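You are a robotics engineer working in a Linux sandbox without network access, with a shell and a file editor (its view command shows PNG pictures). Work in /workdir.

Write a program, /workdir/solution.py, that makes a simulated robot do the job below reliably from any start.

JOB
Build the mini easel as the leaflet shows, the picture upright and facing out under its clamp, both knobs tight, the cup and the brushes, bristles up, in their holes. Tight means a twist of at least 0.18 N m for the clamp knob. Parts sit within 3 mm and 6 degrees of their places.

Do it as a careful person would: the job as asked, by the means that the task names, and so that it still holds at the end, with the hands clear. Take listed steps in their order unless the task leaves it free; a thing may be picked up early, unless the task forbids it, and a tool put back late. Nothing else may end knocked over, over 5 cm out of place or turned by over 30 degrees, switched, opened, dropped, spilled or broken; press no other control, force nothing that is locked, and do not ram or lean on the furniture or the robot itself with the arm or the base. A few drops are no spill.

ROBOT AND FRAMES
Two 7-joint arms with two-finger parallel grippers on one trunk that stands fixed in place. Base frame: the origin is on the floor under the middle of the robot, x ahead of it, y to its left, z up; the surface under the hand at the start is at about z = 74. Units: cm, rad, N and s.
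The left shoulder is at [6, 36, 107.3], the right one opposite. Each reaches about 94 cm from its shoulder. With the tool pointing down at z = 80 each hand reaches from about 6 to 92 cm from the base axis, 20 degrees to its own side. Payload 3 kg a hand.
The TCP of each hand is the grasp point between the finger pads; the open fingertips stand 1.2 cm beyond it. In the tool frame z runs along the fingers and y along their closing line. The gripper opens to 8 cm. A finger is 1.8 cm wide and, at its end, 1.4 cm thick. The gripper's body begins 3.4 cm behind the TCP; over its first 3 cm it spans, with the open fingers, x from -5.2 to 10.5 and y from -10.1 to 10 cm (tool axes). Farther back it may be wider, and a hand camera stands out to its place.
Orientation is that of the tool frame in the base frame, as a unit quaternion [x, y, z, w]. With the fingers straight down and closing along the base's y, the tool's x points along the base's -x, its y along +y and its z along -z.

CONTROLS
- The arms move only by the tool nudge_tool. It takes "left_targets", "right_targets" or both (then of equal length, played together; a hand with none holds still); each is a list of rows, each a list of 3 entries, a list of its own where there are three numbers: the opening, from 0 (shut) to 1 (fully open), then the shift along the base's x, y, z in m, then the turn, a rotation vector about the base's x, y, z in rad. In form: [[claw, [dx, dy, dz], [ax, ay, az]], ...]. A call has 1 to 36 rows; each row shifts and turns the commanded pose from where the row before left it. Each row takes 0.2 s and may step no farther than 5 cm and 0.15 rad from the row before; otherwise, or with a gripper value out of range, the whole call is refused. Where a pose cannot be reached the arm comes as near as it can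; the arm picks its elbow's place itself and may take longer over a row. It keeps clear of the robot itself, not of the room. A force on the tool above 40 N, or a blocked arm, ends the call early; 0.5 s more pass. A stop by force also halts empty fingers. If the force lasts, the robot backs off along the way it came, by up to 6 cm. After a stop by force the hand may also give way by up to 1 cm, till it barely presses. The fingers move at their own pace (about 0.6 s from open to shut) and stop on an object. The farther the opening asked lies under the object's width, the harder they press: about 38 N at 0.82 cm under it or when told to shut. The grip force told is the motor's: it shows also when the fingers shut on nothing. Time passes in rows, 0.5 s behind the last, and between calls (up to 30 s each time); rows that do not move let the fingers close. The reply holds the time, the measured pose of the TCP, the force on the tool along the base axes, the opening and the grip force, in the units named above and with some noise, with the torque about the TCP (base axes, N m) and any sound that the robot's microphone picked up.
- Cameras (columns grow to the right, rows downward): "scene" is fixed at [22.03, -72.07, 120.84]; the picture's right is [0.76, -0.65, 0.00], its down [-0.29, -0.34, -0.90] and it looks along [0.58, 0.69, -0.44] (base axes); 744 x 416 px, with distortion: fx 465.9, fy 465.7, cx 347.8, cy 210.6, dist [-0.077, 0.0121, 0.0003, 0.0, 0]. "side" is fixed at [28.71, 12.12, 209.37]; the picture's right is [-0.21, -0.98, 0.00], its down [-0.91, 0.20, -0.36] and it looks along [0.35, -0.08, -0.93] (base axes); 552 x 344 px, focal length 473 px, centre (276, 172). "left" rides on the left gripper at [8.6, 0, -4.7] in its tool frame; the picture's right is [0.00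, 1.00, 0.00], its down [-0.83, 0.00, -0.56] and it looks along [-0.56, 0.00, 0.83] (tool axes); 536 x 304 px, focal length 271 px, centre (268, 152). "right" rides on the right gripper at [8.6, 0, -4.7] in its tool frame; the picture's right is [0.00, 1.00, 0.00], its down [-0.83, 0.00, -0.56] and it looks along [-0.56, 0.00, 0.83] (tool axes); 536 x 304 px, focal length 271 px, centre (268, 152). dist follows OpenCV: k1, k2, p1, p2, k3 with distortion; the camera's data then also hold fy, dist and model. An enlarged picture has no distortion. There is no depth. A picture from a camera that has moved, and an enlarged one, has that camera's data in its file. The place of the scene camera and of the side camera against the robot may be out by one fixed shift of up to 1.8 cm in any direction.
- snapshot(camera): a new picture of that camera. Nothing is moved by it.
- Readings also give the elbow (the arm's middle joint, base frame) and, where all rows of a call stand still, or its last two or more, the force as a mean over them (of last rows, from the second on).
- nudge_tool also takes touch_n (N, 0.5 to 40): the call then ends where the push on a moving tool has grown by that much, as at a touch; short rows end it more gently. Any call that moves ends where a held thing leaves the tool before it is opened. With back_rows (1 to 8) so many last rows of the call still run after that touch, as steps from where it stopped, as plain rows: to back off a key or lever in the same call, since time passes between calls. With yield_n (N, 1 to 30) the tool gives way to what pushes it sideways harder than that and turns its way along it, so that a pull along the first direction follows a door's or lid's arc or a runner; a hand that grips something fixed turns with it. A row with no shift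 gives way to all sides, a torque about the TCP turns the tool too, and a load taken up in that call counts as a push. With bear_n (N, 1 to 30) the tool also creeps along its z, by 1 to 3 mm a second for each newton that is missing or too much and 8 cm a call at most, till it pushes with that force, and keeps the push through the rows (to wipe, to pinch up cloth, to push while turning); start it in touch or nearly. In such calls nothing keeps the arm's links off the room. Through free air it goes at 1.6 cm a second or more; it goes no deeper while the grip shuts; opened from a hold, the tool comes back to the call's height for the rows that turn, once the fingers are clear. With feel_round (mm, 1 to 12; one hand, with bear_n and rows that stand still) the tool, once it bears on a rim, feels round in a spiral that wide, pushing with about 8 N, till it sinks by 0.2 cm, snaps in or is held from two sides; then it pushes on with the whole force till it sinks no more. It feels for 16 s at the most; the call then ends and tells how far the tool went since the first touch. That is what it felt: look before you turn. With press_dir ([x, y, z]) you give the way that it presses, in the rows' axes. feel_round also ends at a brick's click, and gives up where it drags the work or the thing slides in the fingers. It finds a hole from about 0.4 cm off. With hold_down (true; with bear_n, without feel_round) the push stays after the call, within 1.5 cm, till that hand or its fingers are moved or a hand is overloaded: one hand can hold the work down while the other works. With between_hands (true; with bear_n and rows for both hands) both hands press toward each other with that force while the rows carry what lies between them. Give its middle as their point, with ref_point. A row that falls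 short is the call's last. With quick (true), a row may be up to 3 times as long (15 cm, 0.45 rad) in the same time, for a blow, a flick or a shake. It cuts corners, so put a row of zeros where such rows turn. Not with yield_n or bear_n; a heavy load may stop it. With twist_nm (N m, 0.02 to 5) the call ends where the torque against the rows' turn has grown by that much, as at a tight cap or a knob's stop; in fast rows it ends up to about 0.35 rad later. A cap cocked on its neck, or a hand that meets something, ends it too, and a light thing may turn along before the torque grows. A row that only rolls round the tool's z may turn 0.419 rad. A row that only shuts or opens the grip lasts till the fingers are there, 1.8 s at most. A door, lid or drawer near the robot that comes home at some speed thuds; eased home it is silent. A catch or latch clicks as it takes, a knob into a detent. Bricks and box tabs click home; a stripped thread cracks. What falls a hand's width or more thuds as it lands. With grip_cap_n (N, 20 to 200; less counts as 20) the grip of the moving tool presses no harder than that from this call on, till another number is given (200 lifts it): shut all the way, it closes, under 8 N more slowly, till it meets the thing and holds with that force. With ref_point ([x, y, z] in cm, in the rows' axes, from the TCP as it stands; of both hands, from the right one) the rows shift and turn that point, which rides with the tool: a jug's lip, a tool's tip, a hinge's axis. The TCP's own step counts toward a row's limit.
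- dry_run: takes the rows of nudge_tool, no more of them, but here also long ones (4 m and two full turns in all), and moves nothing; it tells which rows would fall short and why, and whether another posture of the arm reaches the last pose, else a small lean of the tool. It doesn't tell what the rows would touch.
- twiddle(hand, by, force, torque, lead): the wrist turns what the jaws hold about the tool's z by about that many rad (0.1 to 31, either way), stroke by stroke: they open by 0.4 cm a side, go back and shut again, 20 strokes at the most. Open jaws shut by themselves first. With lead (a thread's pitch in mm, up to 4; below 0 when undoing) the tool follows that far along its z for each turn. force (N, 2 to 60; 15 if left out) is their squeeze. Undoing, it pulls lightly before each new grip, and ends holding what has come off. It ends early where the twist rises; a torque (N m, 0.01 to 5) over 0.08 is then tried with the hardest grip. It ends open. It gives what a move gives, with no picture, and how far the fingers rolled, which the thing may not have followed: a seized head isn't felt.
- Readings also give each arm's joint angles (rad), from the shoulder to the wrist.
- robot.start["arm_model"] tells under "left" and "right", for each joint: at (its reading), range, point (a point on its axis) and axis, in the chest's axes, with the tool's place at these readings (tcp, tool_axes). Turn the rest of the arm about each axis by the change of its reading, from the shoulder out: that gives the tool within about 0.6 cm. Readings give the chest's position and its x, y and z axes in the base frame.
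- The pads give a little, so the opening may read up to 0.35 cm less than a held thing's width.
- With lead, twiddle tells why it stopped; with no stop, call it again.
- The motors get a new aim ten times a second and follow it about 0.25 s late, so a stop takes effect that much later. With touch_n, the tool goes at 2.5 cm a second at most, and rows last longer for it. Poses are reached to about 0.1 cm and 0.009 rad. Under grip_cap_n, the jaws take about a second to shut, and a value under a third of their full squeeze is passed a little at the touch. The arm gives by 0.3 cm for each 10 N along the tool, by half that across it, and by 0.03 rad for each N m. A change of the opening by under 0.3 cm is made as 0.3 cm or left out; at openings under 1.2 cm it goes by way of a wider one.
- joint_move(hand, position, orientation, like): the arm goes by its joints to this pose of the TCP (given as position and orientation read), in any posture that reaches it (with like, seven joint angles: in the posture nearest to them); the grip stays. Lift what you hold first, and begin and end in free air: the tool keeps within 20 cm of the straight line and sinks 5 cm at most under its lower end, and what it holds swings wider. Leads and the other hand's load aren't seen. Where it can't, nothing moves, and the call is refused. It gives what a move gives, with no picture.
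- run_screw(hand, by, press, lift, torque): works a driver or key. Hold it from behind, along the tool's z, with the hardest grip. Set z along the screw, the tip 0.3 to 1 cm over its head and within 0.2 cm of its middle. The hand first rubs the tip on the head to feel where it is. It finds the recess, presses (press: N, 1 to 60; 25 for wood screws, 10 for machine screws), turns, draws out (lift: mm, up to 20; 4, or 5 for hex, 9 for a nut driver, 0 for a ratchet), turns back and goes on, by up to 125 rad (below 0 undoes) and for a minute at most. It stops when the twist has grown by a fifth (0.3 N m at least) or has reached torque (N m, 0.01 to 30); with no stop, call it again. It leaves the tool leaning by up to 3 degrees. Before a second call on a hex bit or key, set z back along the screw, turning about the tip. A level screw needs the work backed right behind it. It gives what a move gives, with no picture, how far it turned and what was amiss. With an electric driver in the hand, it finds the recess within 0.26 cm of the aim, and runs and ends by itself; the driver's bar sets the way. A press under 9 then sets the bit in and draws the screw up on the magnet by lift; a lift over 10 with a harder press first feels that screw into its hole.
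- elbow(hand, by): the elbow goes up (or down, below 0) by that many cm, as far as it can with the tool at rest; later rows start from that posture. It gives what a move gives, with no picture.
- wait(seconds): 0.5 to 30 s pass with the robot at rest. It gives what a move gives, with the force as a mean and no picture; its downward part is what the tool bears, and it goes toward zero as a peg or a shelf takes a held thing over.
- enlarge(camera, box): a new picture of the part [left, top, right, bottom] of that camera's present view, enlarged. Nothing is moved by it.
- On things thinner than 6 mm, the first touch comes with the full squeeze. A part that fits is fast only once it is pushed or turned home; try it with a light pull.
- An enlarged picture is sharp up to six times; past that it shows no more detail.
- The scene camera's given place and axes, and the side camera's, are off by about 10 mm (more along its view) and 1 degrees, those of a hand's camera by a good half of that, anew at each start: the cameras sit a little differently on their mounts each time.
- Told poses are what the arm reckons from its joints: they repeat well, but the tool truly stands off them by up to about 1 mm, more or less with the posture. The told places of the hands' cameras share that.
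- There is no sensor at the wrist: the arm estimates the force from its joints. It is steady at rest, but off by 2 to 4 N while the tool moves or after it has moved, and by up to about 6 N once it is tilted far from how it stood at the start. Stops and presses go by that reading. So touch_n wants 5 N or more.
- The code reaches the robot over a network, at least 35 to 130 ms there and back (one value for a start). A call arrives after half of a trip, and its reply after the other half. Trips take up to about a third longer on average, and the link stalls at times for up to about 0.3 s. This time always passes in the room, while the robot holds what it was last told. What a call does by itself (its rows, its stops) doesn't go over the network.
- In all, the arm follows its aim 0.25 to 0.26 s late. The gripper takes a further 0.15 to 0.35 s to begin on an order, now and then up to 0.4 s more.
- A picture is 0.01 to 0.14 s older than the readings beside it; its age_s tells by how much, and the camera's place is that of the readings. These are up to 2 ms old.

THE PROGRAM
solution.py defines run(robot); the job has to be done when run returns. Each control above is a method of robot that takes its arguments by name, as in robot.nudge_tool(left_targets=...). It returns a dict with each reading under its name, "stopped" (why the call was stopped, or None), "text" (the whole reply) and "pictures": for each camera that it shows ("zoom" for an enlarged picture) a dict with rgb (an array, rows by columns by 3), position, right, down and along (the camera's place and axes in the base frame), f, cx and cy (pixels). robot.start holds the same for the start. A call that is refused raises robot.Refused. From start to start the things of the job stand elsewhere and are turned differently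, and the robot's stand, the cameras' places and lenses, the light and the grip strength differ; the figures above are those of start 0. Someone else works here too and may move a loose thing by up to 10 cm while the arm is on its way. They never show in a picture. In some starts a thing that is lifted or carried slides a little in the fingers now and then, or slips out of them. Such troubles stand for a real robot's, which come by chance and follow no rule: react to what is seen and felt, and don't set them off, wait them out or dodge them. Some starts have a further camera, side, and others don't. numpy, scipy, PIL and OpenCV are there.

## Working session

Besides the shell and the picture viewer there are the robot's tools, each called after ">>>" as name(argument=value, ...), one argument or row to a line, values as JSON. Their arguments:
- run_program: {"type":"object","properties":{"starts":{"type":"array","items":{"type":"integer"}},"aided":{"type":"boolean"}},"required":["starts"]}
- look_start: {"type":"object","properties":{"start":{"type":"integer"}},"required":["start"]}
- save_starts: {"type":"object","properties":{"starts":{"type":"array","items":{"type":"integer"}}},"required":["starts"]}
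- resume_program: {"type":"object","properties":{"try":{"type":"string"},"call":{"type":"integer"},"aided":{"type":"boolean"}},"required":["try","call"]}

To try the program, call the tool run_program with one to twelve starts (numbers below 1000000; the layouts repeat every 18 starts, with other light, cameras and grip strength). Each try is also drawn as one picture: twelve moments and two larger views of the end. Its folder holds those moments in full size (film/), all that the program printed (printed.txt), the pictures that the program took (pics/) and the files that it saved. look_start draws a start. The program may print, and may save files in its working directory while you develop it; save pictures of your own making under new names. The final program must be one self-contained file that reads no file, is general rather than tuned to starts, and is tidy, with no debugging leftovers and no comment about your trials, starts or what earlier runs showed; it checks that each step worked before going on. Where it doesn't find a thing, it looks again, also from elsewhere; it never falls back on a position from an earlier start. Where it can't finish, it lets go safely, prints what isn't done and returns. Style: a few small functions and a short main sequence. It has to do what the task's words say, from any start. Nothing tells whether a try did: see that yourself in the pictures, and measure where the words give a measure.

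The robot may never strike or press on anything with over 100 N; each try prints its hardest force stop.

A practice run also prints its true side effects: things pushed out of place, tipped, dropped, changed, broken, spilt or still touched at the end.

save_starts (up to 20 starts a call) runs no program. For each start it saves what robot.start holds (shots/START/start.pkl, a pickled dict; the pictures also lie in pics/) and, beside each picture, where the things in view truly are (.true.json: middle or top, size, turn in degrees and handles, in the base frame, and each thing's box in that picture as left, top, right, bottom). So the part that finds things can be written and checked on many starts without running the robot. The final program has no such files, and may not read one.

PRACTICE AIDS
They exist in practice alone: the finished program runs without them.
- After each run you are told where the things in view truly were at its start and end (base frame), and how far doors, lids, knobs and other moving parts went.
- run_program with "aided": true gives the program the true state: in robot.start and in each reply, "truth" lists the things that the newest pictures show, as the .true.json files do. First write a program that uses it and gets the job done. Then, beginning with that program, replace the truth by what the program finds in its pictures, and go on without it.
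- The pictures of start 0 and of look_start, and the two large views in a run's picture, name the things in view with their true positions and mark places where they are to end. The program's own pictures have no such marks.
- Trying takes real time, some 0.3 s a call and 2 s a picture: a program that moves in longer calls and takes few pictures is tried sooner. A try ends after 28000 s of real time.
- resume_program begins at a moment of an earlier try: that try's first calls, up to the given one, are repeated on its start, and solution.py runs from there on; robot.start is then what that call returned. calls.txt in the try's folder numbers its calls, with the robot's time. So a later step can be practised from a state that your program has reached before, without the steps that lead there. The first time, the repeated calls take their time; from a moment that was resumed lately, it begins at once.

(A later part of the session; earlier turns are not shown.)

```bash
cd /workdir && wc -l src/*.py dev.py && grep -c . /tmp/j1.txt; grep FAIL /tmp/j1.txt
```

```text
  280 src/1_shapes.py
  142 src/2_vision.py
  208 src/3_arm.py
  277 src/4_find.py
  239 src/5_plan.py
  210 src/6_measure.py
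  304 src/7_job.py
  126 dev.py
 1786 total
66
44 [58. -8.] none:clamp | clamp>(58,-52) none:brush FAIL brush at [83.88  1.19]
50 [58. -4.] ledge>(66,28) knob>(78,-44) | none:canvas FAIL canvas at [ 83.34 -15.01]
90 [58.  0.] spacer>(54,40) spacer>(58,-52) knob>(62,52) | none:canvas FAIL canvas at [ 83.9  -15.73]
93 [58. -8.] none:knob | none:knob FAIL knob at [82.87  4.49]
```

```bash
cd /workdir && cat src/1_*.py src/2_*.py
```

```text
"""Builds the mini easel with two arms and their hand cameras.

Lengths are in cm, poses are 4 x 4 matrices in the robot's base frame. Every part has an
edge model that is fitted to the pictures: on the table, in the fingers and in its seat.
"""
from collections import namedtuple
from contextlib import suppress
from functools import cache
from itertools import islice, product

import cv2
import numpy as np
from numpy import pi
from numpy.linalg import inv, norm
from scipy.ndimage import map_coordinates
from scipy.spatial.transform import Rotation


class Trouble(Exception):
    """A step did not work."""


# ---------------------------------------------------------------- frames

def frame(at=(0, 0, 0), turn=(0, 0, 0)):
    """A pose from a place and a rotation vector, or many from rows of them."""
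    pose = np.tile(np.eye(4), (*np.broadcast(at, turn).shape[:-1], 1, 1))
    pose[..., :3, :3] = Rotation.from_rotvec(turn).as_matrix()
    pose[..., :3, 3] = at
    return pose


def shift(x=0.0, y=0.0, z=0.0):
    return frame((x, y, z))


def turned(x=0.0, y=0.0, z=0.0):
    return frame(turn=(x, y, z))


def apply(pose, points):
    return np.asarray(points, float) @ pose[:3, :3].T + pose[:3, 3]


def apply_each(poses, points):
    return points @ poses[:, :3, :3].swapaxes(1, 2) + poses[:, None, :3, 3]


def turn_of(pose):
    return Rotation.from_matrix(pose[:3, :3]).as_rotvec()


def unit(vectors):
    return vectors / (norm(vectors, axis=-1, keepdims=True) + 1e-12)


def dot(a, b):
    return (a * b).sum(-1, keepdims=True)


def heading(pose):
    return np.arctan2(pose[1, 0], pose[0, 0])


def tilt(pose):
    return np.arccos(np.clip(pose[2, 2], -1, 1))


def wrap(angle):
    return (angle + pi) % (2 * pi) - pi


def gap(a, b):
    """Distance and angle between two poses."""
    return norm(a[:3, 3] - b[:3, 3]), norm(turn_of(inv(a) @ b))


def box_distance(local, box):
    box = np.array(box, "f4")
    return np.sqrt(sum(np.maximum(abs(local[..., i] - box[i].mean()) - np.ptp(box[i]) / 2, 0) ** 2
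                       for i in range(3)).min(-1))


DOWN = np.diag([-1.0, 1.0, -1.0, 1.0])


def tool_at(point, yaw=0.0, lean=0.0):
    """Fingers down at a point; a positive lean swings their tips away from the camera."""
    return frame(point, (0, 0, yaw)) @ turned(y=-lean) @ DOWN


# ---------------------------------------------------------------- the parts

class Shape:
    """Points on a part's edges (for the pictures), its convex solids, and points on its skin."""

    def __init__(self, spacing=0.25):
        self.spacing = spacing
        self.edge, self.way, self.skin = np.zeros((3, 0, 3))
        self.solids, self.corners, self.tubes = [], [], []

    def line(self, a, b):
        a, b = np.asarray(a, float), np.asarray(b, float)
        count = int(np.clip(norm(b - a) / self.spacing, 2, 36))
        self.edge = np.vstack([self.edge, np.linspace(a, b, count + 2)[1:-1]])
        self.way = np.vstack([self.way, np.tile((b - a) / norm(b - a), (count, 1))])

    def loop(self, corners):
        for a, b in zip(corners, np.roll(corners, -1, 0)):
            self.line(a, b)
        return self

    def square(self, middle, width, pose=np.eye(4)):
        return self.loop(apply(pose, np.c_[polygon(4, width / 2 ** 0.5, pi / 4), np.zeros(4)] + middle))

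    def ring(self, middle, radius):
        spokes = np.pad(polygon(int(np.clip(50 * radius, 16, 48)), 1.0), ((0, 0), (0, 1)))
        self.edge = np.vstack([self.edge, middle + radius * spokes])
        self.way = np.vstack([self.way, np.cross([0, 0, 1], spokes)])
        return self

    def prism(self, outline, z, pose=np.eye(4), edges="low top side"):
        low, top = (apply(pose, np.c_[outline, np.full(len(outline), h)]) for h in z)
        for name, corners in (("low", low), ("top", top)):
            if name in edges:
                self.loop(corners)
        if "side" in edges:
            for a, b in zip(low, top):
                self.line(a, b)
        up, after = pose[:3, 2], np.roll(low, -1, 0)
        out = np.cross(after - low, up)
        out /= norm(out, axis=1)[:, None]
        self.solids.append((np.vstack([out, up, -up]), np.r_[(out * low).sum(1), up @ top[0], -up @ low[0]]))
        self.corners.append(np.vstack([low, top]))
        rim = np.vstack([np.linspace(a, b, int(norm(b - a) / 1.5) + 1, endpoint=False) for a, b in zip(low, after)])
        levels = np.linspace(0, z[1] - z[0], int((z[1] - z[0]) / 1.5) + 2)
        lid = top.mean(0) + (rim[::3] - low.mean(0)) / 2
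        self.skin = np.vstack([self.skin, lid] + [rim + h * up for h in levels])
        return self

    def box(self, x, y, z, pose=np.eye(4), edges="low top side"):
        return self.prism([(x[1], y[1]), (x[0], y[1]), (x[0], y[0]), (x[1], y[0])], z, pose, edges)

    def tube(self, radius, z):
        self.tubes.append((radius, z))
        return self.prism(polygon(12, radius), z, edges="")

    @property
    def bounds(self):
        return np.c_[self.skin.min(0), self.skin.max(0)]

    @property
    def middle(self):
        return self.bounds.mean(1)

    @property
    def core(self):
        """Points a little under the skin."""
        return self.skin - np.clip(self.skin - self.middle, -0.3, 0.3)

    def holds(self, points):
        return np.any([(points @ normals.T < offsets).all(1) for normals, offsets in self.solids], axis=0)

    def outline(self, eye):
        """Edge points and their directions as seen from eye, with the flanks of round pieces."""
        points, ways = [self.edge], [self.way]
        for (radius, z), side in product(self.tubes, (1, -1)):
            angle = np.arctan2(eye[1], eye[0]) + side * np.arccos(min(0.99, radius / (norm(eye[:2]) + 1e-9)))
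            heights = np.linspace(z[0], z[1], int((z[1] - z[0]) / self.spacing) + 2)[1:-1]
            points.append(np.c_[np.tile(polygon(1, radius, angle), (len(heights), 1)), heights])
            ways.append(np.tile([0.0, 0.0, 1.0], (len(heights), 1)))
        return np.vstack(points), np.vstack(ways)

    def hides(self, points, eye, swell=-0.03):
        hidden = np.zeros(len(points), bool)
        for normals, offsets in self.solids:
            slope = (eye - points) @ normals.T + 1e-12
            meets = (offsets + swell - points @ normals.T) / slope
            hidden |= np.where(slope < 0, meets, 0).max(1) < np.where(slope > 0, meets, 1).min(1)
        return hidden


def polygon(corners, radius, start=0.0):
    angles = start + np.arange(corners) * 2 * pi / corners
    return radius * np.c_[np.cos(angles), np.sin(angles)]


def both(half):
    return -half, half


# Each part's origin is the middle of its underside; x runs along it and y toward its back.
BLOCK = frame((0, 3.365, 5.11), (-np.radians(10), 0, 0))   # top of the base's leaning socket block
RISER = BLOCK @ shift(z=-3.6)                               # midway between the posts' feet
TRAY = 3.35
CUP_HOLE = shift(6.2, -5.96, TRAY)
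BRUSH_HOLES = shift(-8.0, -5.96, TRAY), shift(-3.5, -5.96, TRAY)
POST_X = -6.0, 6.0
POST_WOOD, POST_TIP = 20.7, 22.62
LEDGE_HOLES, CLAMP_HOLES = 1.0, 0.85
# The gripper's body and camera in the tool frame.
HAND = [(both(2.0), both(10.2), (-6, -3.4)), (both(2.7), both(10.4), (-11, -6)), (both(4.6), both(10.2), (-15, -11)),
        ((-5.2, 0), both(1.6), (-8.6, -4.2)), ((7.3, 11.3), both(1.5), (-8.4, -4.0)), ((2, 9), both(0.6), (-10.2, -6.6))]


def make_shapes():
    base = Shape(0.3).box(both(10), both(8.75), (0.3, 1.3))
    base.box(both(10), (-8.75, -3.27), (1.3, TRAY), edges="top side")
    base.box(both(8.5), both(1.7), (-3.5, 0), BLOCK, edges="top side").ring(CUP_HOLE[:3, 3], 2.06)
    ledge = Shape().box(both(8.5), both(2.6), (0, 1.2)).box(both(8.5), (-2.6, -2.02), (1.2, 1.88), edges="top side")
    clamp = Shape().box(both(8.5), both(2.55), (0.5, 1.7))
    for lip in ((-2.55, -2.05), (2.05, 2.55)):
        clamp.box(both(8.5), lip, (0, 0.5), edges="low side")
    rail = Shape().box(both(8.5), both(1.2), (0, 1.2))
    for x, hole in zip(POST_X, BRUSH_HOLES):
        base.square((x, 0, -0.02), 1.63, BLOCK).ring(hole[:3, 3], 0.63)
        ledge.square((x, LEDGE_HOLES, 1.18), 1.69).square((x, LEDGE_HOLES, 0.02), 1.8)
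        clamp.square((x, CLAMP_HOLES, 1.68), 1.69).square((x, CLAMP_HOLES, 0.52), 1.8)
        rail.ring((x, 0, 1.2), 0.53).ring((x, 0, 0), 0.53)
    post = Shape(0.12).box(both(0.8), both(0.8), (0.2, 20.1), edges="low side").square((0, 0, POST_WOOD), 1.24)
    for x, y in product((-1, 1), repeat=2):
        post.line((0.8 * x, 0.8 * y, 20.1), (0.62 * x, 0.62 * y, POST_WOOD))
    post.box(both(0.6), both(0.6), (20.1, POST_WOOD), edges="").tube(0.29, (POST_WOOD, POST_TIP - 0.1))
    post.ring((0, 0, POST_WOOD), 0.29).ring((0, 0, POST_TIP), 0.19)
    stand = Shape().box(both(6), both(3.5), (0, 0.6))
    for wall in ((-2.1, -0.9), (0.9, 2.1)):
        stand.box(both(6), wall, (0.6, 2.6), edges="top side")
    knob = Shape(0.15).prism(polygon(10, 1.4), (0.6, 1.9), edges="low top").tube(0.8, (0, 0.6))
    knob.ring((0, 0, 1.9), 0.33).ring((0, 0, 0), 0.33).ring((0, 0, 0), 0.8)
    hand = Shape().tube(4.7, (-26, -15)).box(both(0.95), both(4.5), (-3.4, 1.2))
    for box in HAND:
        hand.box(*box)
    return dict(
        base=base, ledge=ledge, clamp=clamp, rail=rail, post=post, stand=stand, knob=knob, hand=hand,
        spacer=Shape(0.15).box(both(1.5), both(1.5), (0, 2.2)).square((0, 0, 2.18), 1.8).square((0, 0, 0.02), 1.8),
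        cup=Shape(0.15).tube(2.0, (0, 4.8)).ring((0, 0, 4.8), 2.0).ring((0, 0, 4.8), 1.79).ring((0, 0, 0.1), 2.0),
        brush=Shape(0.2).tube(0.6, (0.4, 7.0)).tube(0.5, (9.45, 11.0)).ring((0, 0, 9.45), 0.5)
        .prism(polygon(8, 0.5), (7.0, 13.5), edges=""),
        canvas=Shape().box(both(7.5), both(0.8), (0, 11)),
        rack=Shape(0.3).box(both(10), both(3.5), (0, 3)),
        leaflet=Shape(1.0).box(both(21), (0, 0.1), (0, 29.7), turned(x=-0.47)).box(both(21), (3, 20), (0, 1), edges=""))


SHAPES = make_shapes()
NOWHERE = shift(x=-1000)


class Part:
    """A thing on the table. It rides with its holder: another part, a hand or nothing."""

    def __init__(self, kind, pose=NOWHERE, seat=None):
        self.kind, self.shape, self.seat = kind, SHAPES[kind], seat
        self.holder, self.offset, self.last = None, pose, pose
        self.home = pose, None

    def put(self, pose, holder=None):
        """Notes where the part is now; one that is lost remembers where it last was."""
        if self.offset is not NOWHERE:
            self.last = self.pose
        self.holder, self.offset = holder, inv(holder.pose) @ pose if holder else pose

    @property
    def pose(self):
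        return self.holder.pose @ self.offset if self.holder else self.offset

    @property
    def skin(self):
        return apply(self.pose, self.shape.skin)

    @property
    def middle(self):
        return apply(self.pose, self.shape.middle)

    @property
    def fallen(self):
        return tilt(self.pose) > 0.3

    def distance(self, points):
        """How near these points come to the box around the part."""
        return box_distance(apply(inv(self.pose), points), self.shape.bounds)


# ---------------------------------------------------------------- fitting shapes to pictures

SHIFTS = np.array([step for step in product(range(-6, 7), repeat=2) if norm(step) <= 6]) / 6


def camera_pose(picture):
    axes = np.array([picture["right"], picture["down"], picture["along"]]).T
    return frame(picture["position"], Rotation.from_matrix(axes).as_rotvec())


def framed(camera, lens, points):
    focal, centre, size = lens
    seen = apply(inv(camera), points)
    pixels = focal * seen[:, :2] / np.maximum(seen[:, 2:], 1e-3) + centre
    return (seen[:, 2] > 1) & (pixels > 3).all(1) & (pixels < size - 4).all(1)


def outlines(parts):
    return [(part.shape, part.pose) for part in parts]


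def hidden(points, camera, blockers, swell=-0.03):
    behind = np.zeros(len(points), bool)
    for shape, pose in blockers:
        behind |= shape.hides(apply(inv(pose), points), apply(inv(pose), camera[:3, 3]), swell)
    return behind


class View:
    """A picture of a hand's camera with the tool's pose at that moment."""

    def __init__(self, arm, picture):
        self.arm, self.rgb, self.focal = arm, picture["rgb"], picture["f"]
        self.centre = np.array([picture["cx"], picture["cy"]]) - 0.5
        self.tool = camera_pose(picture) @ inv(arm.told_mount)
        self.tool[:3, 3] = arm.pose[:3, 3]
        self.fingers = finger_shape(arm.width)
        self.image = cv2.GaussianBlur(np.sqrt(self.rgb.astype("f4") / 255), (0, 0), 0.7)

    @property
    def camera(self):
        return self.tool @ self.arm.mount

    def pixels(self, seen):
        return self.focal * seen[..., :2] / np.maximum(seen[..., 2:], 1e-3) + self.centre

    def sample(self, image, pixels):
        pixels = pixels.astype("f4")
        return cv2.remap(image, pixels[..., 0], pixels[..., 1], cv2.INTER_LINEAR, borderMode=cv2.BORDER_REPLICATE)

    def shows(self, points, blockers=()):
        """Which of these points lie in the picture with nothing known in front of them."""
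        free = framed(self.camera, (self.focal, self.centre, np.array(self.rgb.shape[1::-1])), points)
        free[free] = ~hidden(points[free], self.camera, [(self.fingers, self.tool), *blockers])
        return free

    def nearest_edges(self, pixels, normals, reach):
        """Offset along each normal to a colour edge within reach, and that edge's strength.

        The points first vote for a common shift, so that they don't each take the edge next to theirs.
        """
        steps = np.arange(-np.ceil(reach) - 2, np.ceil(reach) + 2.1, 0.5)
        lines = pixels[:, None] + steps[:, None] * normals[:, None]
        along = normals[:, None, ::-1] * (1, -1)
        profile = sum(self.sample(self.image, lines + k * along) for k in (-2, 0, 2)) / 3
        slope, steps = norm(profile[:, 4:] - profile[:, :-4], axis=2), steps[3:-3]
        before, here, after = slope[:, :-2], slope[:, 1:-1], slope[:, 2:]
        rows, offsets = np.arange(len(pixels)), reach * SHIFTS @ normals.T
        support = cv2.dilate(np.sqrt(here), np.ones((1, 1 + 2 * int(reach / 5))))
        votes = support[rows, np.clip(2 * (offsets - steps[0]) + 0.5, 0, len(steps) - 1).astype(int)].sum(1)
        common = offsets[np.argmax(votes * (1 - 0.05 * norm(SHIFTS, axis=1)))]
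        merit = np.sqrt(here) * np.exp(-2 * ((steps - common[:, None]) / reach) ** 2) * ((here >= after) & (here > before))
        best = rows, merit.argmax(1)
        fine = 0.25 * (before - after)[best] / np.minimum((before - 2 * here + after)[best], -1e-9)
        return steps[best[1]] + np.clip(fine, -0.5, 0.5), here[best] * (merit[best] > 0)


def finger_shape(width):
    fingers = Shape()
    for y in ((width / 2 + 0.1, width / 2 + 2.1), (-width / 2 - 2.1, -width / 2 - 0.1)):
        fingers.box(both(1.1), y, (-3.4, 1.35), edges="")
    return fingers


def match_edges(view, shape, pose, reach, blockers):
    """For the visible edge points: place, the direction in space that the picture measures, miss and weight."""
    camera = view.camera
    points, ways = shape.outline(apply(inv(pose), camera[:3, 3]))
    points, ways = apply(pose, points), ways @ pose[:3, :3].T
    free = view.shows(points, [(shape, pose), *blockers])
    if free.sum() < 4:
        return None
    points, ways = points[free], ways[free]
    seen = apply(inv(camera), points)
    pixels = view.pixels(seen)
    along = view.pixels(apply(inv(camera), points + 0.01 * ways)) - pixels
    normals = along[:, ::-1] * (-1, 1) / (norm(along, axis=1)[:, None] + 1e-9)
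    window = max(2.0, reach * view.focal / np.median(seen[:, 2]))
    miss, strength = view.nearest_edges(pixels, normals, window)
    slope = view.focal / seen[:, 2:] * np.c_[normals, -(normals * seen[:, :2]).sum(1) / seen[:, 2]]
    unit = window / 3
    return points, slope @ camera[:3, :3].T / unit, miss / unit, np.clip((strength - 0.015) / 0.05, 0, 1)


def levers(points, slopes, pivot):
    """How the measured misses change when the points shift and turn with the pivot frame."""
    local = slopes @ pivot[:3, :3]
    return np.c_[local, np.cross(apply(inv(pivot), points), local)]


FLAT = (1, 1, 0, 0, 0, 0.3)                         # freedom of a part that lies on the table
MOUNT_PLAY = (1, 1, 1, 0.02, 0.02, 0.02)


def fit(shape, pose, views, play=FLAT, reach=0.6, pivot=None, blockers=(), calibrate=False):
    """Moves pose till the shape's edges lie on those in the views; gives it with the match of each edge point.

    play is the doubt in the three shifts and turns of the pivot frame. With calibrate, the
    camera's seat on its hand is fitted as well.
    """
    pivot = pose if pivot is None else pivot
    stiffness = 1 / (np.r_[play, np.multiply(MOUNT_PLAY, calibrate)] + 1e-6) ** 2
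    total = np.zeros(12)
    for window in np.geomspace(reach, 0.06, 8):
        found = [(v, match_edges(v, shape, pose, window, blockers)) for v in views]
        found = [(np.c_[levers(*m[:2], pivot), -levers(*m[:2], v.camera)], m[2], m[3]) for v, m in found if m]
        if not found:
            return pose, np.zeros(1)
        jacobian, miss, weight = (np.concatenate(column) for column in zip(*found))
        step = np.zeros(12)
        for _ in range(8):
            trust = 0.1 * weight / (1 + (miss - jacobian @ step) ** 2) ** 2
            step = np.linalg.solve(jacobian.T @ (jacobian * trust[:, None]) + np.diag(stiffness),
                                   jacobian.T @ (trust * miss) - stiffness * total)
        total += step
        moved = pivot @ frame(step[:3], step[3:6])
        pose, pivot = moved @ inv(pivot) @ pose, moved
        if calibrate:
            views[0].arm.mount = views[0].arm.mount @ frame(step[6:9], step[9:])
    return pose, weight * (abs(miss - jacobian @ step) < 2)
```

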